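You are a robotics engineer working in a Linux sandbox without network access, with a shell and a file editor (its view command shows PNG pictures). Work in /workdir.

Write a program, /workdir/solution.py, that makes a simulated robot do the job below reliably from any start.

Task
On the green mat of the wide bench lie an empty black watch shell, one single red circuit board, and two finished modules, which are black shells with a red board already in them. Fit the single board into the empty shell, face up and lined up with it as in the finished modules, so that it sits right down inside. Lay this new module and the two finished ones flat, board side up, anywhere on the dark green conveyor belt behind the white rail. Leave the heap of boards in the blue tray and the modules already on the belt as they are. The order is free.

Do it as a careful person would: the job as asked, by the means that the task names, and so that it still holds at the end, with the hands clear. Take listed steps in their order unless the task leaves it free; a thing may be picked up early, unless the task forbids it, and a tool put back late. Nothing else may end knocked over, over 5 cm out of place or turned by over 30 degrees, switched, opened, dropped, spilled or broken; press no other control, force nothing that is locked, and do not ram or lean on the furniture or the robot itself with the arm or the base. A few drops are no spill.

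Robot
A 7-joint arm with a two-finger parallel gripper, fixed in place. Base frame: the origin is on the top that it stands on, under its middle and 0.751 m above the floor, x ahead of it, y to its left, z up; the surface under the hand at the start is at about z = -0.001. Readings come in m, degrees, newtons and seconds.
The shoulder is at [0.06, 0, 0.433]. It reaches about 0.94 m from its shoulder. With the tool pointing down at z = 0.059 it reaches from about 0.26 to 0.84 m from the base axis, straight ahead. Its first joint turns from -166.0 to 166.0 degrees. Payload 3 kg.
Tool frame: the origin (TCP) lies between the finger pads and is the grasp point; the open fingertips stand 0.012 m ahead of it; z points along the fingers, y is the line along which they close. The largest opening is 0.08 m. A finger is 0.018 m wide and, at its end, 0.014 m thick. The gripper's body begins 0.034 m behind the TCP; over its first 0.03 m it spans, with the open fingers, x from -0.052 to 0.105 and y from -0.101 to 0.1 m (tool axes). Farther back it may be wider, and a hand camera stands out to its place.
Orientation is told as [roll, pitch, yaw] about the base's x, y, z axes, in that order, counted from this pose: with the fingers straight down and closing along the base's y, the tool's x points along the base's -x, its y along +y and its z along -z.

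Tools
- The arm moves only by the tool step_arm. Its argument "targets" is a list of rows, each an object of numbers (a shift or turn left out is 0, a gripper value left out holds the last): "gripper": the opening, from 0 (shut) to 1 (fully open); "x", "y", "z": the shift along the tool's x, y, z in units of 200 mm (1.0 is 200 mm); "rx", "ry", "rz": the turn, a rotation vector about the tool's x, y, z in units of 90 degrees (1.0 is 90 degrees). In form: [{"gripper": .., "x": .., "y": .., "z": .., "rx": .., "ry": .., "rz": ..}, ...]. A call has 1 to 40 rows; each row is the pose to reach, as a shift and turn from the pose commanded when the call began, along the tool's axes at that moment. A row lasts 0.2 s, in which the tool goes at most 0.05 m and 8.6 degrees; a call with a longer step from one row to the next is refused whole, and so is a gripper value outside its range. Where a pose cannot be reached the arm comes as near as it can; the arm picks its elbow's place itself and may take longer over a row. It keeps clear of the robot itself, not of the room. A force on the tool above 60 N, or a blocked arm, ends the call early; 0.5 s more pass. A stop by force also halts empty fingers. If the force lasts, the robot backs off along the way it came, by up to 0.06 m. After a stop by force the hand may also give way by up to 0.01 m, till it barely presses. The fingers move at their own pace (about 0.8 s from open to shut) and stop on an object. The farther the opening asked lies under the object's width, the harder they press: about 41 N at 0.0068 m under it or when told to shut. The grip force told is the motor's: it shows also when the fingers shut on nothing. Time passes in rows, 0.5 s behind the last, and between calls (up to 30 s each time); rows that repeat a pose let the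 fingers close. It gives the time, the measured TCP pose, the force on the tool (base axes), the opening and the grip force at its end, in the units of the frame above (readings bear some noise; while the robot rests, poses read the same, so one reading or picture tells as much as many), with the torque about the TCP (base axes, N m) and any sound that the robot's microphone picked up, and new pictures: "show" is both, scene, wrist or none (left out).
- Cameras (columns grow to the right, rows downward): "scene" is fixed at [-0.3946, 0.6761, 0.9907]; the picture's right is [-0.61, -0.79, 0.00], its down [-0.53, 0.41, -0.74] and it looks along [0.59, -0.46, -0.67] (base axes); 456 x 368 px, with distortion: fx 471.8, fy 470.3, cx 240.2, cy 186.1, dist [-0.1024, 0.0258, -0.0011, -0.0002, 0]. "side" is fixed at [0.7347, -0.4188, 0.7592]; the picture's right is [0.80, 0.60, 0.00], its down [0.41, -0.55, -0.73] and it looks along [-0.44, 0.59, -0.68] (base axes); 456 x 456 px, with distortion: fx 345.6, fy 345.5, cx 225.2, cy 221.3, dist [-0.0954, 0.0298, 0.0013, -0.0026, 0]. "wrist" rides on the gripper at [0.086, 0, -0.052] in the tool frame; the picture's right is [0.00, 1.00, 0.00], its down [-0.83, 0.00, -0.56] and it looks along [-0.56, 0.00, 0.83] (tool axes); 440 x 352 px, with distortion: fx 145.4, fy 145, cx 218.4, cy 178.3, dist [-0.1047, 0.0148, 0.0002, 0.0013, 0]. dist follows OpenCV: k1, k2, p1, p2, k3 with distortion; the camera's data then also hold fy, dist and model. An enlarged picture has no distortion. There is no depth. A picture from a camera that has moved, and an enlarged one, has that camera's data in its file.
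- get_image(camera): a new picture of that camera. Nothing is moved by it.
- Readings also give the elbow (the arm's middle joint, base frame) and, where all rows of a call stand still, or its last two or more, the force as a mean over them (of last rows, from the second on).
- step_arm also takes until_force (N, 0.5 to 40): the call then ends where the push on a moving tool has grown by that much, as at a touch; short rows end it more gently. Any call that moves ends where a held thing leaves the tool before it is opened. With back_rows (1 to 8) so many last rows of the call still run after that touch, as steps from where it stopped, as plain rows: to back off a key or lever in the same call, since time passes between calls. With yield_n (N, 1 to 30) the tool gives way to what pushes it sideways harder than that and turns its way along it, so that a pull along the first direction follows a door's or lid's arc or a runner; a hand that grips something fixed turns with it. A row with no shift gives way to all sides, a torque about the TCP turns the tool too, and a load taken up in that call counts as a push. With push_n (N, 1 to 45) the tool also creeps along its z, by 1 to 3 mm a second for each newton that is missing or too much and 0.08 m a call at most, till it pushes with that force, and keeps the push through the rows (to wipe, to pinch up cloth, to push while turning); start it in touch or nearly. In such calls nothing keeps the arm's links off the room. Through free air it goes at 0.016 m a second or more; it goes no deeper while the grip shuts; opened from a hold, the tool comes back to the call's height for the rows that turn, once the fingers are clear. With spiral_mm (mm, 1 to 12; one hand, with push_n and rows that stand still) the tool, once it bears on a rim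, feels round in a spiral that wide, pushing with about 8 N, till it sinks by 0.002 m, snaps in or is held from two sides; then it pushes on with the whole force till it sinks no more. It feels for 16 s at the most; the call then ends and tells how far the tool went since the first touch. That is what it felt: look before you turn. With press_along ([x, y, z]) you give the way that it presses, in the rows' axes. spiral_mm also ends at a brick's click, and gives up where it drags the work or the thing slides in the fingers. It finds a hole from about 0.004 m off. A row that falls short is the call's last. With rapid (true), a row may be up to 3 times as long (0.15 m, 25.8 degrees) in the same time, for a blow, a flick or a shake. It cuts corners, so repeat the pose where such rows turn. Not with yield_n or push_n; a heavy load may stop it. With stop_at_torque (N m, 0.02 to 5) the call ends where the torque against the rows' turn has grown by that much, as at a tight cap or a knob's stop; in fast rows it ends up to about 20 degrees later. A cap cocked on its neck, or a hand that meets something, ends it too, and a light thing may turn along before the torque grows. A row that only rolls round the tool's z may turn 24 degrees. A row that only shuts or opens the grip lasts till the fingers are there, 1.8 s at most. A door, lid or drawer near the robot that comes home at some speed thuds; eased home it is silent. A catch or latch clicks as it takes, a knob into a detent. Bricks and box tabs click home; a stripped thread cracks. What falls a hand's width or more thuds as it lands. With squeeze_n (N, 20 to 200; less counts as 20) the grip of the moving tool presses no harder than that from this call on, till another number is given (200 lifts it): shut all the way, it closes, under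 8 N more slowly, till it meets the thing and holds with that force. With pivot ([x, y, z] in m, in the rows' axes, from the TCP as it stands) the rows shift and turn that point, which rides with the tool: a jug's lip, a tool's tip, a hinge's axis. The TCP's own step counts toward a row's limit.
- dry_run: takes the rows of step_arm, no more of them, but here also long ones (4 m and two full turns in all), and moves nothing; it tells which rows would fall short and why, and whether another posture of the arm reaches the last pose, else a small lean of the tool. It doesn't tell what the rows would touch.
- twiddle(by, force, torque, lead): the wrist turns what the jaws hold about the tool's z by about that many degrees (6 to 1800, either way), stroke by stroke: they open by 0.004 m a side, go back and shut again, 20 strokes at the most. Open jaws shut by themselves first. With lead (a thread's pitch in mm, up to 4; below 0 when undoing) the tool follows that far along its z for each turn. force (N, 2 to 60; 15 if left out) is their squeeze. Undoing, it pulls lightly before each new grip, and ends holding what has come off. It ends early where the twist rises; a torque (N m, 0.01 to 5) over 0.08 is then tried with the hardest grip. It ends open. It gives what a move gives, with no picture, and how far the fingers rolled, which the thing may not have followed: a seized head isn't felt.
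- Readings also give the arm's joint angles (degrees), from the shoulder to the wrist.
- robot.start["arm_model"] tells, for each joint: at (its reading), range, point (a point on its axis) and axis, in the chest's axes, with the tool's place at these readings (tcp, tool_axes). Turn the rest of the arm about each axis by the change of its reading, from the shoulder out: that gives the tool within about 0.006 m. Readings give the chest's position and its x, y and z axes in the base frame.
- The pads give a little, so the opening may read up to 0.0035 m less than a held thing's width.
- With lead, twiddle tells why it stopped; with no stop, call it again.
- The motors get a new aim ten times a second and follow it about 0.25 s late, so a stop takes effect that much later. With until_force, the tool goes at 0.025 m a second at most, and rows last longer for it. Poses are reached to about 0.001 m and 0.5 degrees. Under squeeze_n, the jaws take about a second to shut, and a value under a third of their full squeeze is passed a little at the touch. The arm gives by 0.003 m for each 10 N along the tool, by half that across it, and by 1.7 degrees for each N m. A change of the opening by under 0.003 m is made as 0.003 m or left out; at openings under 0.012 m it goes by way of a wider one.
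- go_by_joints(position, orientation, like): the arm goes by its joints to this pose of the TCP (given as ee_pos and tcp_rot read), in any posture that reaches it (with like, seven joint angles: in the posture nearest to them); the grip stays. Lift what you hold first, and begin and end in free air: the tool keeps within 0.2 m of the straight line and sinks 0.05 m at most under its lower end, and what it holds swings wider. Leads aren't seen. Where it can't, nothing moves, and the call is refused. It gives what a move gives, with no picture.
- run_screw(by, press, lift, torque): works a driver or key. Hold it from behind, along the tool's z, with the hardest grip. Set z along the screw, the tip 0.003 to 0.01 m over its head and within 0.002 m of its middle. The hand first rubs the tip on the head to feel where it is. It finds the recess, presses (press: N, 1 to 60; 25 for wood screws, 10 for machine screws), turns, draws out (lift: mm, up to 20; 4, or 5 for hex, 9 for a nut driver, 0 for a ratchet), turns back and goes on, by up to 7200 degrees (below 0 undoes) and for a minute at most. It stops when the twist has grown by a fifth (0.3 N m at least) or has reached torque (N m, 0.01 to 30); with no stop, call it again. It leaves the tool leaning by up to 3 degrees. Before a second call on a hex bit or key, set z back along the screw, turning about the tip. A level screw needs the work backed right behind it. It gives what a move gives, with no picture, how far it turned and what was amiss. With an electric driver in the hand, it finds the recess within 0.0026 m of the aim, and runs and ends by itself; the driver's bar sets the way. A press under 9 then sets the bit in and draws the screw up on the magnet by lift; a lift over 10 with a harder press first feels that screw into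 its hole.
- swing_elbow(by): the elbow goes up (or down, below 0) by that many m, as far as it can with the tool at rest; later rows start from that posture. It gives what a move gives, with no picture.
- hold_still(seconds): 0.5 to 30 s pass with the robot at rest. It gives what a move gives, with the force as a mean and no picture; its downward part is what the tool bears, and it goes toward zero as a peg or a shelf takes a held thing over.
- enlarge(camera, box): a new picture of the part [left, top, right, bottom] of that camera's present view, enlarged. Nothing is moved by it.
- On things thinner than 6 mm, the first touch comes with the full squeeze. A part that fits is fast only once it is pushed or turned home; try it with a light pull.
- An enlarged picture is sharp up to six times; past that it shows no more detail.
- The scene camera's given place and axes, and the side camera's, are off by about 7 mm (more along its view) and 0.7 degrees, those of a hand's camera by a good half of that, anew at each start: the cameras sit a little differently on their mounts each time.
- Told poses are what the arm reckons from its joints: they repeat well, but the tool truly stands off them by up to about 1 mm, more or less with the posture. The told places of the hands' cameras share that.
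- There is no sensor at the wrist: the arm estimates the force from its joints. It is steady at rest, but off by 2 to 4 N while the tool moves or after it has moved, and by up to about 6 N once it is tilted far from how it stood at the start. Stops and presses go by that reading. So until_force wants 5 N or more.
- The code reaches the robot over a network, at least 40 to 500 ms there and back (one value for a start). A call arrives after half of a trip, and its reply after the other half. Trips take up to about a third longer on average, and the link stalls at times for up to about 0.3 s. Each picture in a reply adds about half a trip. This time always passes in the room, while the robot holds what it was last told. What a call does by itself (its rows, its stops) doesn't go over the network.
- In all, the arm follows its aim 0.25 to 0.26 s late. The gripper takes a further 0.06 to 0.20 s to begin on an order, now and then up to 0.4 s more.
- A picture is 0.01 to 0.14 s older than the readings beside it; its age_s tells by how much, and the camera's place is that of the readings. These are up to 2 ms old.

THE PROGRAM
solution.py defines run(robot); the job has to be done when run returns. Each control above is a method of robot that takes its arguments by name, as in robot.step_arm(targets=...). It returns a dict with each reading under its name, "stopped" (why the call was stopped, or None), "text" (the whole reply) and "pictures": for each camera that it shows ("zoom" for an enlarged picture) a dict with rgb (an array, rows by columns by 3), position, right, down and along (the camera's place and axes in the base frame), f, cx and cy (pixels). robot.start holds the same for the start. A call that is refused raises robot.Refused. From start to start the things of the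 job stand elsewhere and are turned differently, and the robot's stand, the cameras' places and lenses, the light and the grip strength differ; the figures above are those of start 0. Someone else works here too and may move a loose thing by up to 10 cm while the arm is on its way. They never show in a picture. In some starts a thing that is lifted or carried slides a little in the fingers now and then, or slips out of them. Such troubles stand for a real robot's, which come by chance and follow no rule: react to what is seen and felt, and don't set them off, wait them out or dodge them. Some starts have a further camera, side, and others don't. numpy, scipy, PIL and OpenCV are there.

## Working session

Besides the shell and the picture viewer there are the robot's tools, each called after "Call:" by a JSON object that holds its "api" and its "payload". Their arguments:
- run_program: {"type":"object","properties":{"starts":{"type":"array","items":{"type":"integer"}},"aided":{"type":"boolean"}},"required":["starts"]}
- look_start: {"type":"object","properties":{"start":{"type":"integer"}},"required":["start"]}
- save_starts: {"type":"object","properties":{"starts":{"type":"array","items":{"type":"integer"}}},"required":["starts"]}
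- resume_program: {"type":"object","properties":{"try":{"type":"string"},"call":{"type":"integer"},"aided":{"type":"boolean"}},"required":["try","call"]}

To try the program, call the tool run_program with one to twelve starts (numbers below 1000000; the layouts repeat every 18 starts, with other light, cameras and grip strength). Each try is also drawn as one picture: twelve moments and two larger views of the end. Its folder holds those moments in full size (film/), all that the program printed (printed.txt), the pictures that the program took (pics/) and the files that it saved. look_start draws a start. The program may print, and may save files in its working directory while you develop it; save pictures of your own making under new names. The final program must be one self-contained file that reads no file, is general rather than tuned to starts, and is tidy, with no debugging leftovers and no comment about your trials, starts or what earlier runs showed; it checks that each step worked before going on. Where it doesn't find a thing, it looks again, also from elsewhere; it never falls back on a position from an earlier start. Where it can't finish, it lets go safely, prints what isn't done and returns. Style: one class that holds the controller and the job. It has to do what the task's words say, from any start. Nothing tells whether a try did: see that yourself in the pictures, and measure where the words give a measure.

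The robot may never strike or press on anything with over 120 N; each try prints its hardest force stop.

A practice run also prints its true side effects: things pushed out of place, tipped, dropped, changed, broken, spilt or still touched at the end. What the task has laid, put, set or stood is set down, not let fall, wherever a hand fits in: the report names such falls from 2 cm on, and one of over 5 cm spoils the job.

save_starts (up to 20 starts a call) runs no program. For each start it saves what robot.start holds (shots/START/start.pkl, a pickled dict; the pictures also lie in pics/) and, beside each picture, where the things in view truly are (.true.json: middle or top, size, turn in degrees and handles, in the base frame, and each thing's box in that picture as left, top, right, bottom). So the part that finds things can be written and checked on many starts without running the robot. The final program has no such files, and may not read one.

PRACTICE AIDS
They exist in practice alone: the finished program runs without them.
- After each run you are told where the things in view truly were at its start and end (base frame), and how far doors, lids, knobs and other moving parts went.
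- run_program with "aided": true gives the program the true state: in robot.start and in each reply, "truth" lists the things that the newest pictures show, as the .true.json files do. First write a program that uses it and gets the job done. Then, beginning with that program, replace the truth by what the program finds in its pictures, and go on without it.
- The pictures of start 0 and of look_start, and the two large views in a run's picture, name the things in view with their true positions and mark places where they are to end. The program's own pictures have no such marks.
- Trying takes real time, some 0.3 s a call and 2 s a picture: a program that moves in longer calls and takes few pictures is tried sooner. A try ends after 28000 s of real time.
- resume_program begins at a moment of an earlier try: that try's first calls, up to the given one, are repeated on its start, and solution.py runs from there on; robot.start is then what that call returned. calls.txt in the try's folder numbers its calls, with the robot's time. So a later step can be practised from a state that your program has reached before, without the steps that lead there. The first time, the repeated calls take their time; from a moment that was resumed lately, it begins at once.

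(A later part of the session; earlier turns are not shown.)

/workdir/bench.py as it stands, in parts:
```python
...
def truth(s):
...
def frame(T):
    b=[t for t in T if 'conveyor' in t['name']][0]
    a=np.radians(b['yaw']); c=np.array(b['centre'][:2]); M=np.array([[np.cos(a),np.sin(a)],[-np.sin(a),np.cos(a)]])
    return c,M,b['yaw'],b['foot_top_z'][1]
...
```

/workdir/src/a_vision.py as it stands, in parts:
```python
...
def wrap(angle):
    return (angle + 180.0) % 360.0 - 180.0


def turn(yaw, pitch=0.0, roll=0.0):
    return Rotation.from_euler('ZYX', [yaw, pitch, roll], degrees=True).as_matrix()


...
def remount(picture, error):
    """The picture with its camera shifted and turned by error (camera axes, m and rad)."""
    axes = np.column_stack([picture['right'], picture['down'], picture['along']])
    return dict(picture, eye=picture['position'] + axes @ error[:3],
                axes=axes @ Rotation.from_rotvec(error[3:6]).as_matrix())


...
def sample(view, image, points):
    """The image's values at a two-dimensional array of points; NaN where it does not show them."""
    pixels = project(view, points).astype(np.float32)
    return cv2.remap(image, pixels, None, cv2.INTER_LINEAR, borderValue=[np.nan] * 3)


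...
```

View /workdir/v/a.png

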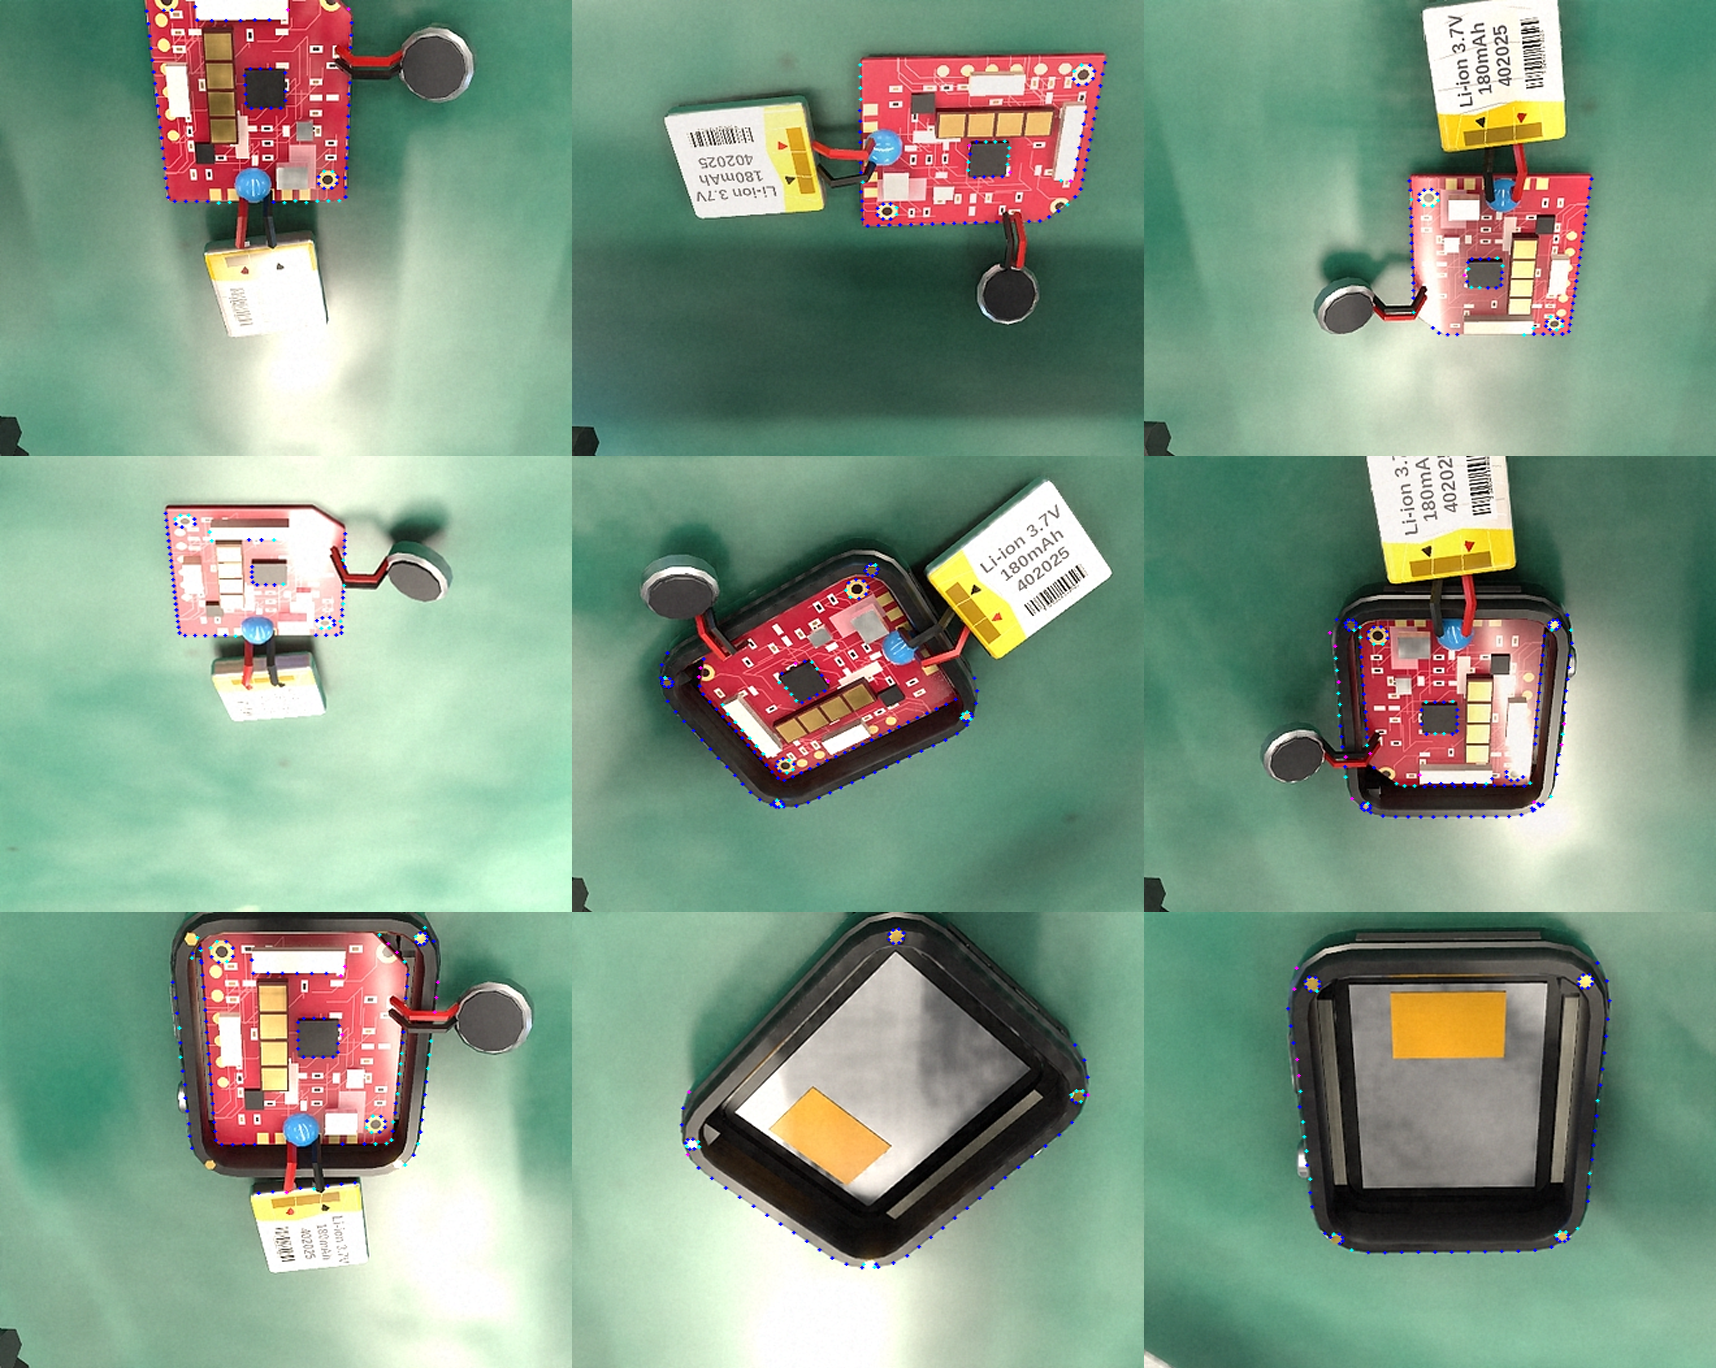

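```bash
cd /workdir; cat > src/b_bench.py <<'E'


# ---------------------------------------------------------------- finding the bench

def level_grid(yaw, xs, ys, z):
    """Points of a level plane, rows along the yaw's x axis."""
    return np.stack([*np.meshgrid(xs, ys), np.full((len(ys), len(xs)), z)], -1) @ turn(yaw).T


def find_rail(views, z, yaws, distances):
    """The white band with the mat before it and the darker belt behind it.

    Gives its direction (the belt is to its left), its distance from the base and the length seen.
    """
    along, side = np.arange(-1.2, 1.2, 0.015), round(0.036 / (distances[1] - distances[0]))
    length = np.zeros((len(yaws), len(distances)))
    for view in views:
        r, g, b = np.moveaxis(view['scenery'], -1, 0)
        tones = np.dstack([np.log(np.minimum(r, b) + 15), np.log(g + 15), (g - r) / (g + 15)])
        for k, yaw in enumerate(yaws):
            plan = sample(view, tones, level_grid(yaw, along, distances, z))
            near, band, far = plan[:-2 * side], plan[side:-side], plan[2 * side:]
            lighter = np.minimum(band[..., 0] - near[..., 0], band[..., 0] - far[..., 0])
            vote = (np.clip(lighter / 1.2, 0, 1) * (band[..., 2] < 0.2) * (near[..., 2] > 0.15)
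                    * (far[..., 2] > 0.15) * np.clip((near[..., 1] - far[..., 1]) / 0.2, 0, 1))
            length[k, side:-side] += np.nansum(vote, axis=1) * 0.015
    length = ndimage.uniform_filter1d(length, side | 1, axis=1)
    k, j = np.unravel_index(length.argmax(), length.shape)
    return yaws[k], distances[j], length[k, j]
E
cat > trail.py <<'E'
import sys,time,os
exec(open('src/a_vision.py').read()+open('src/b_bench.py').read())
from bench import truth,frame
import pickle
from geo import ray
def SV(d,cam):
    p=d['pictures'][cam]; v=remount(p,np.zeros(6)); v['scenery']=p['rgb'].astype(np.float32)
    if cam=='wrist': v['scenery'][205:]=np.nan
    return v
for s in sorted(map(int,os.listdir('shots'))):
    d=pickle.load(open(f'shots/{s}/start.pkl','rb')); c,M,yaw,z=frame(truth(s)); rho=(M@c)[1]-0.2
    txt=f'{s:3d}'
    for cams in (['scene'],['wrist'],['scene','wrist']):
        t=time.time()
        a,r,L=find_rail([SV(d,k) for k in cams],0.003,np.arange(-180,180,1.5),np.arange(0.2,1.2,0.006))
        txt+=f' | {wrap(a-yaw):6.1f} {r-rho:6.3f} {L:.2f}'
    print(txt,'%.1f'%(time.time()-t))
E
python3 trail.py
```

```text
  0 |    2.0  0.003 0.28 |   -1.0 -0.009 0.23 |    2.0 -0.003 0.47 0.6
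  1 |   -1.0 -0.002 0.47 |    2.0 -0.014 0.17 |   -1.0 -0.002 0.62 0.5
  2 |   -0.5 -0.011 0.54 |   -0.5  0.001 0.36 |   -0.5 -0.005 0.89 0.6
  3 |    0.5  0.010 0.64 |   -1.0 -0.002 0.30 |    0.5  0.004 0.90 0.6
  4 |    0.0 -0.005 0.34 |    0.0  0.001 0.23 |    0.0 -0.005 0.56 0.6
  5 |   -0.5 -0.001 0.88 |   -3.5 -0.019 0.15 |   -0.5 -0.001 1.03 0.6
  6 |   -0.5 -0.003 0.51 |    8.5 -0.147 0.02 |   -0.5 -0.003 0.51 0.5
  7 |    1.0 -0.003 0.86 |   20.5 -0.087 0.01 |    1.0 -0.003 0.86 0.5
  8 |   -0.5 -0.001 0.44 |    1.0 -0.007 0.20 |   -0.5 -0.001 0.64 0.5
  9 |   -0.5  0.011 0.60 |    5.5  0.059 0.06 |   -0.5  0.011 0.65 0.5
 10 |    1.0 -0.005 0.34 |    2.5 -0.155 0.01 |    1.0 -0.005 0.34 0.5
 11 |   -1.0 -0.016 0.65 |   -1.0  0.002 0.33 |    0.5 -0.010 0.96 0.5
 12 |   -1.0  0.020 0.41 |   -1.0 -0.016 0.07 |   -1.0  0.014 0.43 0.5
 13 |    1.5  0.019 0.52 |    0.0 -0.017 0.17 |    1.5  0.013 0.58 0.6
 14 |    0.0 -0.009 0.38 |   -3.0 -0.015 0.14 |    0.0 -0.009 0.51 0.5
 15 |   -0.5 -0.005 0.53 |   -0.5 -0.017 0.15 |   -0.5 -0.005 0.68 0.6
 16 |   -0.5 -0.007 0.51 |    2.5 -0.007 0.19 |   -0.5 -0.007 0.69 0.6
 17 |   -1.5 -0.014 0.85 |   13.5 -0.278 0.02 |   -1.5 -0.014 0.85 0.6
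 18 |   -1.0 -0.009 0.67 |   -1.0 -0.009 0.31 |   -1.0 -0.009 0.97 0.5
 19 |   -1.0 -0.002 0.68 |    2.0 -0.020 0.25 |    0.5 -0.008 0.92 0.6
 20 |   -0.5  0.007 0.36 |    1.0 -0.005 0.15 |   -0.5  0.007 0.51 0.6
 21 |    0.5  0.022 0.60 |   -1.0 -0.002 0.28 |    0.5  0.016 0.73 0.6
 22 |    0.0 -0.005 0.69 |   -1.5 -0.005 0.21 |    0.0 -0.005 0.89 0.5
 23 |    1.0  0.023 0.41 |   -0.5 -0.007 0.24 |   -0.5  0.011 0.63 0.5
 24 |   -0.5 -0.009 0.58 |   -0.5 -0.015 0.71 |   -0.5 -0.015 1.29 0.6
 25 |    1.0  0.026 0.76 |    1.0 -0.004 0.57 |    1.0  0.020 1.02 0.6
 26 |   -0.5 -0.001 0.41 |    1.0 -0.013 0.27 |   -0.5 -0.001 0.62 0.5
 27 |    1.0  0.011 0.39 |   -2.0 -0.025 0.23 |    1.0  0.005 0.55 0.5
 28 |   -0.5 -0.017 0.58 |    1.0  0.007 0.54 |    1.0 -0.005 1.01 0.5
 29 |   -1.0 -0.010 0.28 |    5.0  0.014 0.13 |   -1.0 -0.010 0.40 0.5
 30 |   -1.0  0.014 0.72 |   -1.0  0.002 0.52 |   -1.0  0.008 1.22 0.5
 31 |    0.0 -0.005 0.84 |   -3.0 -0.035 0.08 |    0.0 -0.005 0.90 0.5
 32 |   -1.5 -0.027 0.36 |    4.5 -0.009 0.08 |   -1.5 -0.027 0.43 0.5
 33 |    1.0  0.025 0.71 |  110.5 -0.287 0.01 |    1.0  0.025 0.71 0.5
 34 |   -0.5  0.005 0.55 |    1.0 -0.019 0.20 |   -0.5 -0.007 0.70 0.5
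 35 |    0.0  0.022 0.44 |    0.0 -0.002 0.70 |   -1.5  0.004 1.04 0.5
 36 |   -2.5  0.009 0.22 |    0.5 -0.009 0.22 |   -1.0  0.003 0.40 0.5
 37 |   -1.0 -0.014 0.50 |    0.5 -0.008 0.18 |    0.5 -0.008 0.67 0.5
```

```bash
cd /workdir && ls && cat src/a_vision.py && cat src/b_bench.py
```

```text
adjpics.pkl
ba.py
base.py
bench.py
exp1.py
exp2.py
exp3.py
exp4.py
geo.py
mont.py
pics
rect.py
runs
shots
solution.py
src
start0
tools_show.py
trail.py
tv.py
v
"""Fit the loose board into the empty watch shell and lay all three modules on the belt.

Lengths are in metres and angles in degrees unless a name or comment says otherwise.
A part's pose is [x, y, z, yaw, pitch, roll]; its x axis points to the battery end.
"""
import cv2
import numpy as np
from scipy import ndimage
from scipy.optimize import least_squares
from scipy.spatial.transform import Rotation

MM = 0.001
RED, DARK, YELLOW = range(3)                # colour channels, see channels()


# ---------------------------------------------------------------- the parts' shapes

def contour(corners, channel, sign, levels, spacing, use):
    """Edge samples along an anticlockwise polygon (mm).

    levels holds two (outward growth, height) pairs, of which the one that looks outermost
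    makes the edge; sign is 1 if the channel is higher inside; use is for 'search' and 'fit'.
    """
    ring = np.vstack([corners, corners[:1]]).astype(float)
    steps = np.diff(ring, axis=0)
    ends = np.r_[0, np.cumsum(np.linalg.norm(steps, axis=1))]
    count = round(ends[-1] / spacing)
    samples = []
    for s in (np.arange(count) + 0.5) * ends[-1] / count:
        k = np.searchsorted(ends, s) - 1
        along = steps[k] / np.linalg.norm(steps[k])
        xy, normal = ring[k] + (s - ends[k]) * along, np.array([along[1], -along[0]])
        samples.append(([np.r_[xy + grow * normal, z] * MM for grow, z in levels],
                        np.r_[normal, 0], channel, sign, 'search' in use, 'fit' in use))
    return samples


def box(x, y, half_x, half_y, radius=0.0):
    """Corners of a rectangle with rounded corners; a disc if the radius is its half size."""
    corners = []
    for k, (sx, sy) in enumerate([(1, 1), (-1, 1), (-1, -1), (1, -1)]):
        for a in np.radians(90 * k + np.linspace(0, 90, 7 if radius else 1)):
            corners.append((x + sx * (half_x - radius) + radius * np.cos(a),
                            y + sy * (half_y - radius) + radius * np.sin(a)))
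    return np.array(corners)


def shape(*contours):
    names = ('points', 'normal', 'channel', 'sign', 'search', 'fit')
    return dict(zip(names, map(np.array, zip(*sum(contours, [])))))


def flat(z):
    return (0, z), (0, z)


def raised(z):
    return (0, z), (0, 0)


# Shell: origin in the middle of the rim's top. Outer wall, brass pins, display, orange tab.
SHELL = shape(
    contour(box(0, 0, 18.55, 15.45, 6.3), DARK, 1, ((0, -0.2), (0.95, -3.0)), 2.0, 'search fit'),
    *[contour(box(x, y, 0.72, 0.72, 0.72), DARK, -1, flat(0), 0.56, 'fit')
      for x in (-16.27, 16.27) for y in (-13.25, 13.25)])
FLOOR = shape(
    contour(box(0, 0, 13.4, 10.5), DARK, -1, flat(-5.8), 4.0, 'search'),
    contour(box(-8.6, 0, 3.9, 6.05), YELLOW, 1, flat(-5.7), 1.5, 'search'))
EMPTY_SHELL = {key: np.concatenate([SHELL[key], FLOOR[key]]) for key in SHELL}
# Board: origin in the middle of the red face. Outline, rings, chip, plugs, bead, battery, motor.
BOARD_OUTLINE = np.array([(15.8, 12.8), (-11.2, 12.8), (-15.8, 8.2), (-15.8, -12.8), (15.8, -12.8)])
BOARD = shape(
    contour(BOARD_OUTLINE, RED, 1, ((0, 0), (0, -0.6)), 1.6, 'search fit'),
    contour(box(-13.4, -10.1, 1.4, 1.4, 1.4), RED, -1, flat(0), 1.1, 'fit'),
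    contour(box(12.2, 10.3, 1.4, 1.4, 1.4), RED, -1, flat(0), 1.1, 'fit'),
    contour(box(-2.0, 1.8, 2.6, 2.6), RED, -1, raised(0.9), 1.3, 'search fit'),
    contour(box(-12.6, -0.6, 1.3, 5.8), RED, -1, raised(1.4), 1.8, 'search fit'),
    contour(box(-1.6, -4.7, 7.9, 1.8), RED, -1, flat(1.2), 3.0, 'search'),
    contour(np.array([(21.1, 8.1), (23.1, -7.9), (28.4, -7.2), (26.4, 8.8)]),
            YELLOW, 1, flat(1.7), 2.5, 'search'),
    contour(box(-6.0, 23.3, 4.0, 4.0, 4.0), DARK, 1, flat(4.5), 3.0, 'search'))


# ---------------------------------------------------------------- geometry

def wrap(angle):
    return (angle + 180.0) % 360.0 - 180.0


def turn(yaw, pitch=0.0, roll=0.0):
    return Rotation.from_euler('ZYX', [yaw, pitch, roll], degrees=True).as_matrix()


def angles(matrix):
    return Rotation.from_matrix(matrix).as_euler('ZYX', degrees=True)


def remount(picture, error):
    """The picture with its camera shifted and turned by error (camera axes, m and rad)."""
    axes = np.column_stack([picture['right'], picture['down'], picture['along']])
    return dict(picture, eye=picture['position'] + axes @ error[:3],
                axes=axes @ Rotation.from_rotvec(error[3:6]).as_matrix())


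def project(view, points):
    """Pixels of points; those that the lens cannot show land far outside the picture."""
    local = (np.asarray(points) - view['eye']) @ view['axes']
    x, y = (local[..., k] / np.maximum(local[..., 2], 1e-4) for k in (0, 1))
    k1, k2, p1, p2, k3 = view.get('dist', np.zeros(5))
    r2 = x * x + y * y
    radial = 1 + r2 * (k1 + r2 * (k2 + r2 * k3))
    u = view['f'] * (x * radial + 2 * p1 * x * y + p2 * (r2 + 2 * x * x)) + view['cx']
    v = view.get('fy', view['f']) * (y * radial + 2 * p2 * x * y + p1 * (r2 + 2 * y * y))
    return np.where((r2 < 6)[..., None], np.stack([u, v + view['cy']], -1), -1e4)


def sample(view, image, points):
    """The image's values at a two-dimensional array of points; NaN where it does not show them."""
    pixels = project(view, points).astype(np.float32)
    return cv2.remap(image, pixels, None, cv2.INTER_LINEAR, borderValue=[np.nan] * 3)


def channels(rgb):
    """Redness, darkness and yellowness, each scaled so that a clear edge is a step of about 1."""
    r, g, b = np.moveaxis(rgb.astype(np.float32), -1, 0)
    return np.dstack([((r + b) / 2 - g) / 40, -np.log(g + 10) / 0.4, ((r + g) / 2 - b) / 50])


# ---------------------------------------------------------------- finding a part in a picture

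def facing(view, model, pose, scale):
    """Each edge sample's outermost point, and how steeply its side faces away from the camera."""
    eye = turn(*pose[3:]).T @ (view['eye'] - pose[:3])
    rays = model['points'][:, 0] * scale - eye
    away = np.sum(rays * model['normal'], axis=1) / np.abs(rays[:, 2])
    reach = (np.sum(model['points'] * model['normal'][:, None], axis=2)
             + model['points'][:, :, 2] * away[:, None])
    return model['points'][np.arange(len(away)), reach.argmax(axis=1)], away


def search(view, model, centre, radius, scale, yaws=range(0, 360, 4)):
    """Slide and turn the model over a level plane through centre; gives (score, pose)."""
    half, margin = round(radius / MM), 42
    ticks = np.arange(-2 * (half + margin), 2 * (half + margin) + 1) * MM / 2
    grid = np.stack([*np.meshgrid(ticks, ticks), np.zeros((len(ticks),) * 2)], -1) + centre
    plan = cv2.GaussianBlur(sample(view, view['channels'], grid), (5, 5), 1.2)
    steps = []
    for a in np.radians(np.arange(0, 360, 15)):
        inner, outer = (cv2.warpAffine(plan, np.float32([[1, 0, d * np.cos(a)], [0, 1, d * np.sin(a)]]),
                                       plan.shape[:2])[::2, ::2] for d in (2, -2))
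        steps.append(np.ascontiguousarray(np.moveaxis(np.nan_to_num(np.tanh(inner - outer)), -1, 0)))
    slope = (centre - view['eye'])[:2] / (view['eye'][2] - centre[2])
    used, best = model['search'], (-1.0, None)
    for yaw in yaws:
        points = facing(view, model, np.r_[centre, yaw, 0, 0], scale)[0][used] @ turn(yaw).T * scale
        cells = np.round((points[:, :2] + points[:, 2:] * slope) / MM).astype(int) + margin
        normals = model['normal'][used] @ turn(yaw).T
        ways = np.round(np.degrees(np.arctan2(normals[:, 1], normals[:, 0])) / 15).astype(int) % 24
        total = np.zeros((2 * half + 1,) * 2, np.float32)
        for (i, j), way, channel, sign in zip(np.clip(cells, 0, 2 * margin), ways,
                                              model['channel'][used], model['sign'][used]):
            total += sign * steps[way][channel, j:j + 2 * half + 1, i:i + 2 * half + 1]
        j, i = np.unravel_index(total.argmax(), total.shape)
        if total[j, i] / used.sum() > best[0]:
            best = total[j, i] / used.sum(), np.r_[centre + [(i - half) * MM, (j - half) * MM, 0], yaw, 0, 0]
    return best


def find_edges(view, model, pose, scale, reach, hidden=None):
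    """Where the picture has the model's edges, within reach of where the pose puts them."""
    points, away = facing(view, model, pose, scale)
    walled = model['points'][:, 0, 2] > model['points'][:, 1, 2]
    outer = walled & (np.abs(points[:, :2]).max(axis=1) > 0.008)
    used = model['fit'] & ~(outer & (away < -0.2))
    axes, normals, points = turn(*pose[3:]), model['normal'][used], points[used]
    tangents = np.cross([0, 0, 1], normals)
    world = points * scale @ axes.T + pose[:3]
    step = 0.08 * MM
    offsets = np.arange(-round(reach / step) - 8, round(reach / step) + 9) * step
    lines = world[:, None] + offsets[:, None] * (normals @ axes.T)[:, None]
    profile = sum(sample(view, view['channels'], lines + side * (tangents @ axes.T)[:, None])
                  for side in (-0.15 * MM, 0, 0.15 * MM)) / 3
    profile = profile[np.arange(len(points)), :, model['channel'][used]] * model['sign'][used, None]
    visible = np.isfinite(profile).all(axis=1)
    if hidden is not None:
        visible &= np.array([cv2.pointPolygonTest(hidden, tuple(pixel), True) < -4
                             for pixel in project(view, world)])
    fall = -5.0 * ndimage.gaussian_filter1d(np.nan_to_num(profile), 2.0, axis=1, order=1)
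    peak = (fall[:, 8:-8] >= fall[:, 7:-9]) & (fall[:, 8:-8] > fall[:, 9:-7])
    merit = np.tanh(fall[:, 8:-8]) * peak * (1 - 0.5 * (offsets[8:-8] / reach) ** 2)
    k = merit.argmax(axis=1) + 8
    before, top, after = (fall[np.arange(len(k)), k + d] for d in (-1, 0, 1))
    found = visible & (merit.max(axis=1) > 0.15)
    shift = offsets[k] + step * (after - before) / np.maximum(2 * (2 * top - before - after), 1e-6)
    pixels = project(view, world + shift[:, None] * (normals @ axes.T))
    return dict(points=points[found], tangents=tangents[found], pixels=pixels[found],
                expected=max(visible.sum(), used.sum() / 3))


def misfit(view, edges, pose, scale):
    """How far (mm) each found edge lies from the model's edge."""
    axes = turn(*pose[3:])
    world = edges['points'] * scale @ axes.T + pose[:3]
    here = project(view, world)
    way = project(view, world + MM * edges['tangents'] @ axes.T) - here
    off = edges['pixels'] - here
    across = (way[:, 0] * off[:, 1] - way[:, 1] * off[:, 0]) / (np.linalg.norm(way, axis=1) + 1e-9)
    return across * ((world - view['eye']) @ view['axes'][:, 2]) / view['f'] / MM


def soften(residuals, width):
    """Residuals in units of width, such that least squares all but ignores the large ones."""
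    return np.sign(residuals) * np.sqrt(np.log1p((residuals / width) ** 2))


def fit(view, model, guess, scale, slack, hidden=None):
    """Refine a pose; slack is how far each of its numbers may stray from the guess.

    Gives the pose, the share of the visible edges that agree with it, and those edges.
    """
    pose, slack = np.array(guess, float), np.array(slack, float)
    grain = max(0.1, 0.6 * np.linalg.norm(pose[:3] - view['eye']) / view['f'] / MM)
    for reach in (2.0, 1.4, 0.9, 0.6, 0.4):
        edges = find_edges(view, model, pose, scale, max(reach, 2 * grain) * MM, hidden)
        width = max(reach / 4, grain)
        pose = guess + slack * least_squares(
            lambda x: np.r_[soften(misfit(view, edges, guess + slack * x, scale), width), x],
            (pose - guess) / slack, method='lm', max_nfev=100).x
    agree = np.abs(misfit(view, edges, pose, scale)) < 2.5 * grain
    return pose, agree.sum() / edges['expected'], edges


# ---------------------------------------------------------------- finding the bench

def level_grid(yaw, xs, ys, z):
    """Points of a level plane, rows along the yaw's x axis."""
    return np.stack([*np.meshgrid(xs, ys), np.full((len(ys), len(xs)), z)], -1) @ turn(yaw).T


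def find_rail(views, z, yaws, distances):
    """The white band with the mat before it and the darker belt behind it.

    Gives its direction (the belt is to its left), its distance from the base and the length seen.
    """
    along, side = np.arange(-1.2, 1.2, 0.015), round(0.036 / (distances[1] - distances[0]))
    length = np.zeros((len(yaws), len(distances)))
    for view in views:
        r, g, b = np.moveaxis(view['scenery'], -1, 0)
        tones = np.dstack([np.log(np.minimum(r, b) + 15), np.log(g + 15), (g - r) / (g + 15)])
        for k, yaw in enumerate(yaws):
            plan = sample(view, tones, level_grid(yaw, along, distances, z))
            near, band, far = plan[:-2 * side], plan[side:-side], plan[2 * side:]
            lighter = np.minimum(band[..., 0] - near[..., 0], band[..., 0] - far[..., 0])
            vote = (np.clip(lighter / 1.2, 0, 1) * (band[..., 2] < 0.2) * (near[..., 2] > 0.15)
                    * (far[..., 2] > 0.15) * np.clip((near[..., 1] - far[..., 1]) / 0.2, 0, 1))
            length[k, side:-side] += np.nansum(vote, axis=1) * 0.015
    length = ndimage.uniform_filter1d(length, side | 1, axis=1)
    k, j = np.unravel_index(length.argmax(), length.shape)
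    return yaws[k], distances[j], length[k, j]
```

```bash
cd /workdir && cat base.py && cat exp3.py && cat exp4.py && cat bench.py geo.py mont.py tv.py trail.py; nproc; free -g
```

```text
import numpy as np, cv2, pickle
from scipy.spatial.transform import Rotation as Rot
R0=np.diag([-1.,1.,-1.])
def rot_of(rpy): return Rot.from_euler('xyz',rpy,degrees=True).as_matrix()@R0
def down(yaw,pitch=0): return Rot.from_euler('z',yaw,degrees=True).as_matrix()@Rot.from_euler('y',pitch,degrees=True).as_matrix()@R0
class B:
    def __init__(s,robot):
        s.r=robot; s.last=robot.start
        s.p=np.array(s.last['ee_pos']); s.R=rot_of(s.last['tcp_rot']); s.g=1.0; s.n=0
    def rows(s,p,R,step=0.04,ang=8.0,n=None):
        d=s.R.T@(np.array(p)-s.p); rv=Rot.from_matrix(s.R.T@R).as_rotvec(degrees=True)
        n=n or max(1,int(np.ceil(max(np.linalg.norm(d)/step,np.linalg.norm(rv)/ang))))
        out=[]
        for i in range(1,n+1):
            a=d*i/n/0.2; b=rv*i/n/90
            out.append(dict(x=a[0],y=a[1],z=a[2],rx=b[0],ry=b[1],rz=b[2],gripper=s.g))
        return [{k:float(v) for k,v in o.items()} for o in out]
    def move(s,p,R=None,step=0.04,hold=0,**kw):
        R=s.R if R is None else R
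        rows=s.rows(p,R,step); rows+=[rows[-1]]*hold
        s.last=s.r.step_arm(targets=rows,**kw)
        s.p=np.array(p,float); s.R=R
        print('move',np.round(p,4),'->',s.last['ee_pos'],s.last['tcp_rot'],s.last['wrist_force'],s.last['opening'],s.last['stopped'],s.last['joint angles'])
        if s.last['stopped']:
            print(s.last['text'])
            s.p=np.array(s.last['ee_pos']); s.R=rot_of(s.last['tcp_rot'])
        return s.last
    def grip(s,w,n=4,**kw):
        s.g=w/0.08
        s.last=s.r.step_arm(targets=[dict(gripper=s.g)]*n,**kw)
        print('grip',w,s.last['opening'],s.last['finger_force'],s.last['ee_pos'],s.last['wrist_force'])
        return s.last
    def save(s,name,rep):
        pickle.dump(rep,open(f'{name}.pkl','wb'))
    def zoom(s,cam,P,half,name):
        c=s.r.get_image(camera=cam); pic=c['pictures'][cam]
        u,v=proj(pic,np.array(P))
        H,W=pic['rgb'].shape[:2]
        u=np.clip(u,half,W-half); v=np.clip(v,half,H-half)
        z=s.r.enlarge(camera=cam,box=[int(u-half),int(v-half),int(u+half),int(v+half)])
        s.save(name,dict(full=c,zoom=z))
        return z
def proj(pic,P):
    d=P-pic['position']; x=d@pic['right']/(d@pic['along']); y=d@pic['down']/(d@pic['along'])
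    k1,k2,p1,p2,k3=pic.get('dist',[0]*5); r2=x*x+y*y; k=1+k1*r2+k2*r2*r2+k3*r2**3
    xd=x*k+2*p1*x*y+p2*(r2+2*x*x); yd=y*k+p1*(r2+2*y*y)+2*p2*x*y
    return pic['f']*xd+pic['cx'],pic.get('fy',pic['f'])*yd+pic['cy']
def rz(a): return Rot.from_euler('z',a,degrees=True).as_matrix()
def tr(b,tag):
    r=b.r.get_image(camera='wrist')
    print(tag,[(t['name'],t.get('centre'),t['yaw'],t.get('tilt'),t.get('foot_top_z')) for t in r['truth'] if ('wet' in t['name'] or 'watch shell' in t['name'])])
def fine(b,p,R):
    b.move(p,R,hold=1)
    for i in range(2):
        e=np.array(p)-np.array(b.last['ee_pos'])
        if np.linalg.norm(e)<0.00025: break
        b.move(b.p+e,R,hold=1)
def run(robot):
    b=B(robot)
    bc=np.array([0.45296,0.1079,0]); by=-49.66
    sc=np.array([0.44216,0.29975,0]); sy=87.28
    G=np.array([0.0325,0.0014,0])
    p=bc+rz(by)@G; R=down(by+7.3)
    b.g=0.034/0.08
    b.move(p+[0,0,0.05],R); fine(b,p+[0,0,0.02],R)
    b.zoom('wrist',bc,60,'pre')
    r=b.move(b.p+[0,0,-0.014],R,step=0.002,until_force=5)
    print(r['text'])
    z0=r['ee_pos'][2]
    r=robot.hold_still(seconds=0.5); print(r['text'])
    fine(b,p+[0,0,z0+0.001],R)
    b.zoom('wrist',bc,60,'down')
    b.grip(0.0,n=3,squeeze_n=30); print(b.last['text'])
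    b.zoom('wrist',bc,60,'gripped'); tr(b,'gripped')
    b.move(b.p+[0,0,0.018],R,hold=1)
    b.zoom('wrist',bc+[0,0,0.018],60,'lifted'); tr(b,'lifted')
    p=sc+rz(sy)@G; R=down(sy+7.3)
    b.move(p+[0,0,z0+0.019]+rz(sy)@[0.04,0,0],R,hold=1)
    b.zoom('wrist',sc+[0,0,0.012],90,'behind'); tr(b,'behind')
    fine(b,p+[0,0,z0+0.013],R)
    b.zoom('wrist',sc+[0,0,0.008],60,'over'); tr(b,'over')
    for dz in (0.008,0.006,0.005,0.004):
        b.move(p+[0,0,z0+dz],R,hold=2); tr(b,'dz%g'%dz); print(b.last['moment'])
    b.zoom('wrist',sc+[0,0,0.004],60,'in')
    b.grip(0.026,n=3); tr(b,'released')
    b.zoom('wrist',sc+[0,0,0.004],60,'released')
    b.move(b.p+[0,0,0.02],R)
    b.g=0.046/0.08
    R=down(sy); p=sc+rz(sy)@[0.0095,0,0]
    fine(b,p+[0,0,z0+0.02],R)
    b.zoom('wrist',sc+[0,0,0.004],60,'modpre')
    fine(b,p+[0,0,z0+0.0015],R)
    b.zoom('wrist',sc+[0,0,0.004],60,'moddown')
    b.grip(0.0,n=3,squeeze_n=30); tr(b,'modgrip')
    b.move(b.p+[0,0,0.016],R,hold=1); tr(b,'modlift')
    b.zoom('wrist',sc+[0,0,0.02],60,'modlift')
    u=rz(-50)[:,0]; v=rz(-50)[:,1]
    q=np.array([0.723,0.4,0])-0.1*u-0.135*v
    b.move(q+[0,0,z0+0.0175],down(130),step=0.025,hold=1); tr(b,'belt')
    r=b.move(b.p+[0,0,-0.028],step=0.002,until_force=5); print(r['text'])
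    b.grip(0.044,n=3); tr(b,'placed')
    b.move(b.p+[0,0,0.022],hold=1)
    b.zoom('wrist',q,70,'placed'); tr(b,'end')
    for c in ['scene','side']: b.save(c,robot.get_image(camera=c))
    print(robot.dry_run(targets=b.rows(b.p-0.2*v,down(130+170),n=1)))
    print(robot.dry_run(targets=b.rows(b.p+0.3*v,b.R,n=5)))
def rz(a): return Rot.from_euler('z',a,degrees=True).as_matrix()
def tr(b,tag):
    r=b.r.get_image(camera='wrist')
    print(tag,[(t['name'][-5:],t.get('centre'),t['yaw'],t.get('tilt'),t.get('foot_top_z')) for t in r['truth'] if ('wet' in t['name'] or 'watch shell' in t['name'])])
def run(robot):
    robot.start=robot.hold_still(seconds=0.5)
    b=B(robot); b.g=0.046/0.08
    sc=np.array([0.44216,0.29975,0]); sy=87.28; z0=0.0117
    R=down(sy)
    def views(tag):
        for j,a in enumerate([0,-60,60]):
            b.move([b.p[0],b.p[1],0.04]); b.move(sc+rz(sy+a)@[0.04,0,0.035],down(sy+a),hold=1); b.zoom('wrist',sc,45,tag+str(j))
        tr(b,tag)
    views('before')
    b.g=0
    for F in (8,20,35):
        b.move(sc+[0,0,0.035],down(sy+90),hold=1)
        r=b.move(sc+[0,0,0.008],step=0.002,until_force=5); tr(b,'touch')
        r=robot.step_arm(targets=[dict(z=0)]*8,push_n=F); print('push',F,r['ee_pos'],r['wrist_force'],r['stopped']); tr(b,'push')
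        b.p=np.array(r['ee_pos'])
        b.move(sc+[0,0,0.04]); views('after%d_'%F)
    rng=np.random.default_rng(0)
    base=sc+[0,0,0.05]
    for mode in ('plain','dither','dither2'):
        E=[]
        for k in range(10):
            tgt=base+rng.uniform(-0.003,0.003,3)
            rows=b.rows(tgt,b.R,n=1)
            if mode!='plain':
                pat=[(1,0,0),(-.5,.87,0),(-.5,-.87,0)] if mode=='dither' else [(1,1,1),(-1,-1,-1),(1,-1,0),(-1,1,0)]
                rows=[b.rows(tgt+np.array(pat[i%len(pat)])*0.002*(1-i/9),b.R,n=1)[0] for i in range(9)]+rows
            r=robot.step_arm(targets=rows); b.p=tgt
            E.append(np.r_[(np.array(r['ee_pos'])-tgt)*1000,Rot.from_matrix(rot_of(r['tcp_rot'])@b.R.T).as_rotvec(degrees=True)])
        print(mode); print(np.round(E,2))
import pickle,json,sys,os,numpy as np
def truth(s):
    out=[];seen=set()
    for c in ['scene','wrist','side']:
        f=f'shots/{s}/pics/000_{c}.true.json'
        if not os.path.exists(f): continue
        for th in json.load(open(f))['things']:
            p=th.get('centre',th.get('top')); k=(th['name'],tuple(p))
            if k not in seen: seen.add(k); out.append(th)
    return out
def frame(T):
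    b=[t for t in T if 'conveyor' in t['name']][0]
    a=np.radians(b['yaw']); c=np.array(b['centre'][:2]); M=np.array([[np.cos(a),np.sin(a)],[-np.sin(a),np.cos(a)]])
    return c,M,b['yaw'],b['foot_top_z'][1]
if __name__=='__main__':
  for s in sorted(map(int,os.listdir('shots'))):
    d=pickle.load(open(f'shots/{s}/start.pkl','rb')); T=truth(s); c,M,yaw,z=frame(T)
    f=lambda p:np.round(M@(np.array(p[:2])-c),3)
    txt=f"{s:3d} z{z:.3f} yaw{yaw:5.0f} base{f([0,0])} tcp{f(d['ee_pos'])} {d['ee_pos'][2]:.2f} {len(d['pictures'])}"
    for nm in ['black watch shell','wet-glued watch module','cured watch module']:
        for t in T:
            if t['name']==nm: txt+=f" {nm[:3]}{f(t['centre'])}{(t['yaw']-yaw+180)%360-180:.0f} t{t['tilt']} {t['size'][0]}"
    w=d['pictures']['wrist']; txt+=f" f{w['f']} {w['rgb'].shape[:2]}"
    print(txt)
import pickle,numpy as np,cv2
from bench import *
def project(pic,P):
    P=np.asarray(P,float); d=P-pic['position']; zc=d@pic['along']; x=d@pic['right']/zc; y=d@pic['down']/zc
    k1,k2,p1,p2,k3=pic.get('dist',[0]*5); r2=x*x+y*y; k=1+k1*r2+k2*r2*r2+k3*r2**3
    xd=x*k+2*p1*x*y+p2*(r2+2*x*x); yd=y*k+p1*(r2+2*y*y)+2*p2*x*y
    u=pic['f']*xd+pic['cx']; v=pic.get('fy',pic['f'])*yd+pic['cy']
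    bad=(zc<=0.005)|(r2>6)
    return np.where(bad,-1e4,u),np.where(bad,-1e4,v)
def ray(pic,u,v):
    K=np.array([[pic['f'],0,pic['cx']],[0,pic.get('fy',pic['f']),pic['cy']],[0,0,1]])
    x,y=cv2.undistortPointsIter(np.array([[[u,v]]],float),K,np.array(pic.get('dist',[0]*5),float),None,None,(3,100,1e-9))[0,0]
    d=x*pic['right']+y*pic['down']+pic['along']; return d/np.linalg.norm(d)
def benchpic(s,cam):
    d=pickle.load(open(f'shots/{s}/start.pkl','rb')); c,M,yaw,z=frame(truth(s)); p=dict(d['pictures'][cam])
    R=np.eye(3); R[:2,:2]=M
    p['position']=R@(p['position']-np.array([c[0],c[1],z+0.004]))
    for k in ['right','down','along']: p[k]=R@p[k]
    return p
def tri(obs):
    A=np.zeros((3,3));b=np.zeros(3);L=[]
    for pic,u,v in obs:
        d=ray(pic,u,v); Q=np.eye(3)-np.outer(d,d); A+=Q; b+=Q@pic['position']; L.append((Q,pic['position']))
    P=np.linalg.solve(A,b); return P,[np.linalg.norm(Q@(P-o)) for Q,o in L]
def ortho(pic,x0,x1,y0,y1,z,res):
    X,Y=np.meshgrid(np.arange(x0,x1,res),np.arange(y1,y0,-res))
    u,v=project(pic,np.stack([X,Y,np.full_like(X,z)],-1))
    return cv2.remap(pic['rgb'],u.astype(np.float32),v.astype(np.float32),cv2.INTER_LINEAR)
import pickle,numpy as np,cv2,sys
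def mont(ims,cols,out='v/a.png',scale=1):
    ims=[cv2.resize(i,None,fx=scale,fy=scale,interpolation=cv2.INTER_CUBIC) if scale!=1 else i for i in ims]
    h=max(i.shape[0] for i in ims);w=max(i.shape[1] for i in ims)
    ims=[np.pad(i,((0,h-i.shape[0]),(0,w-i.shape[1]),(0,0))) for i in ims]
    while len(ims)%cols: ims.append(np.zeros_like(ims[0]))
    cv2.imwrite(out,np.vstack([np.hstack(ims[r:r+cols]) for r in range(0,len(ims),cols)])[:,:,::-1])
def Z(run,n): return pickle.load(open(f'runs/{run}/{n}.pkl','rb'))['zoom']['pictures']['zoom']
import sys,time; sys.path.insert(0,'src')
from a_vision import *
from mont import *
np.set_printoptions(precision=2,suppress=True,linewidth=150)
def V(p,e=np.zeros(6)):
    v=remount(p,e); v['channels']=channels(p['rgb']); return v
def draw(v,items,k=1.3):
    im=cv2.resize(v['rgb'],None,fx=k,fy=k,interpolation=cv2.INTER_CUBIC)
    for model,pose,edges in items:
        m=np.abs(misfit(v,edges,pose,1))
        for q,e in zip(edges['pixels'],m):
            cv2.circle(im,tuple(np.round(((q+.5)*k-.5)*8).astype(int)),10,(0,0,255) if e<0.1 else (0,255,255) if e<0.25 else (255,0,255),-1,cv2.LINE_AA,3)
    return im
def mm(p): return np.r_[p[:3]*1000,p[3:]]
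if __name__=='__main__':
    P=pickle.load(open('adjpics.pkl','rb')); ims=[]
    S=[.005,.005,.005,8,5,5]
    for n,p in P.items():
        v=V(p); it=[]; t=time.time()
        c={'b':[.453,.108,-.0025],'m':[.343,.215,.001],'s':[.442,.3,.0055]}[n[0]]; c=np.array(c)+[.003,-.004,.002]
        sb,pb=search(v,BOARD,c,.012,1); ss,ps=search(v,EMPTY_SHELL,c+([0,0,.004] if n[0]=='m' else 0),.012,1)
        txt=f'{n:10s} search {sb:.2f} {ss:.2f} '
        pb,qb,eb=fit(v,BOARD,pb,1,S); ps,qs,es=fit(v,SHELL,ps,1,S)
        txt+=f'q {qb:.2f} {qs:.2f} '
        if n[0] in 'bm': it.append((BOARD,pb,eb)); txt+=str(mm(pb))
        if n[0] in 'sm': it.append((SHELL,ps,es)); txt+=str(mm(ps))
        print(txt,'%.1fs'%(time.time()-t)); ims.append(draw(v,it))
    mont([ims[i] for i in (1,3,5,7,9,10,14,17,20)],3)
import sys,time,os
exec(open('src/a_vision.py').read()+open('src/b_bench.py').read())
from bench import truth,frame
import pickle
from geo import ray
def SV(d,cam):
    p=d['pictures'][cam]; v=remount(p,np.zeros(6)); v['scenery']=p['rgb'].astype(np.float32)
    if cam=='wrist': v['scenery'][205:]=np.nan
    return v
for s in sorted(map(int,os.listdir('shots'))):
    d=pickle.load(open(f'shots/{s}/start.pkl','rb')); c,M,yaw,z=frame(truth(s)); rho=(M@c)[1]-0.2
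    txt=f'{s:3d}'
    for cams in (['scene'],['wrist'],['scene','wrist']):
        t=time.time()
        a,r,L=find_rail([SV(d,k) for k in cams],0.003,np.arange(-180,180,1.5),np.arange(0.2,1.2,0.006))
        txt+=f' | {wrap(a-yaw):6.1f} {r-rho:6.3f} {L:.2f}'
    print(txt,'%.1f'%(time.time()-t))
2
               total        used        free      shared  buff/cache   available
Mem:               3           0           3           0           0           3
Swap:              0           0           0
```

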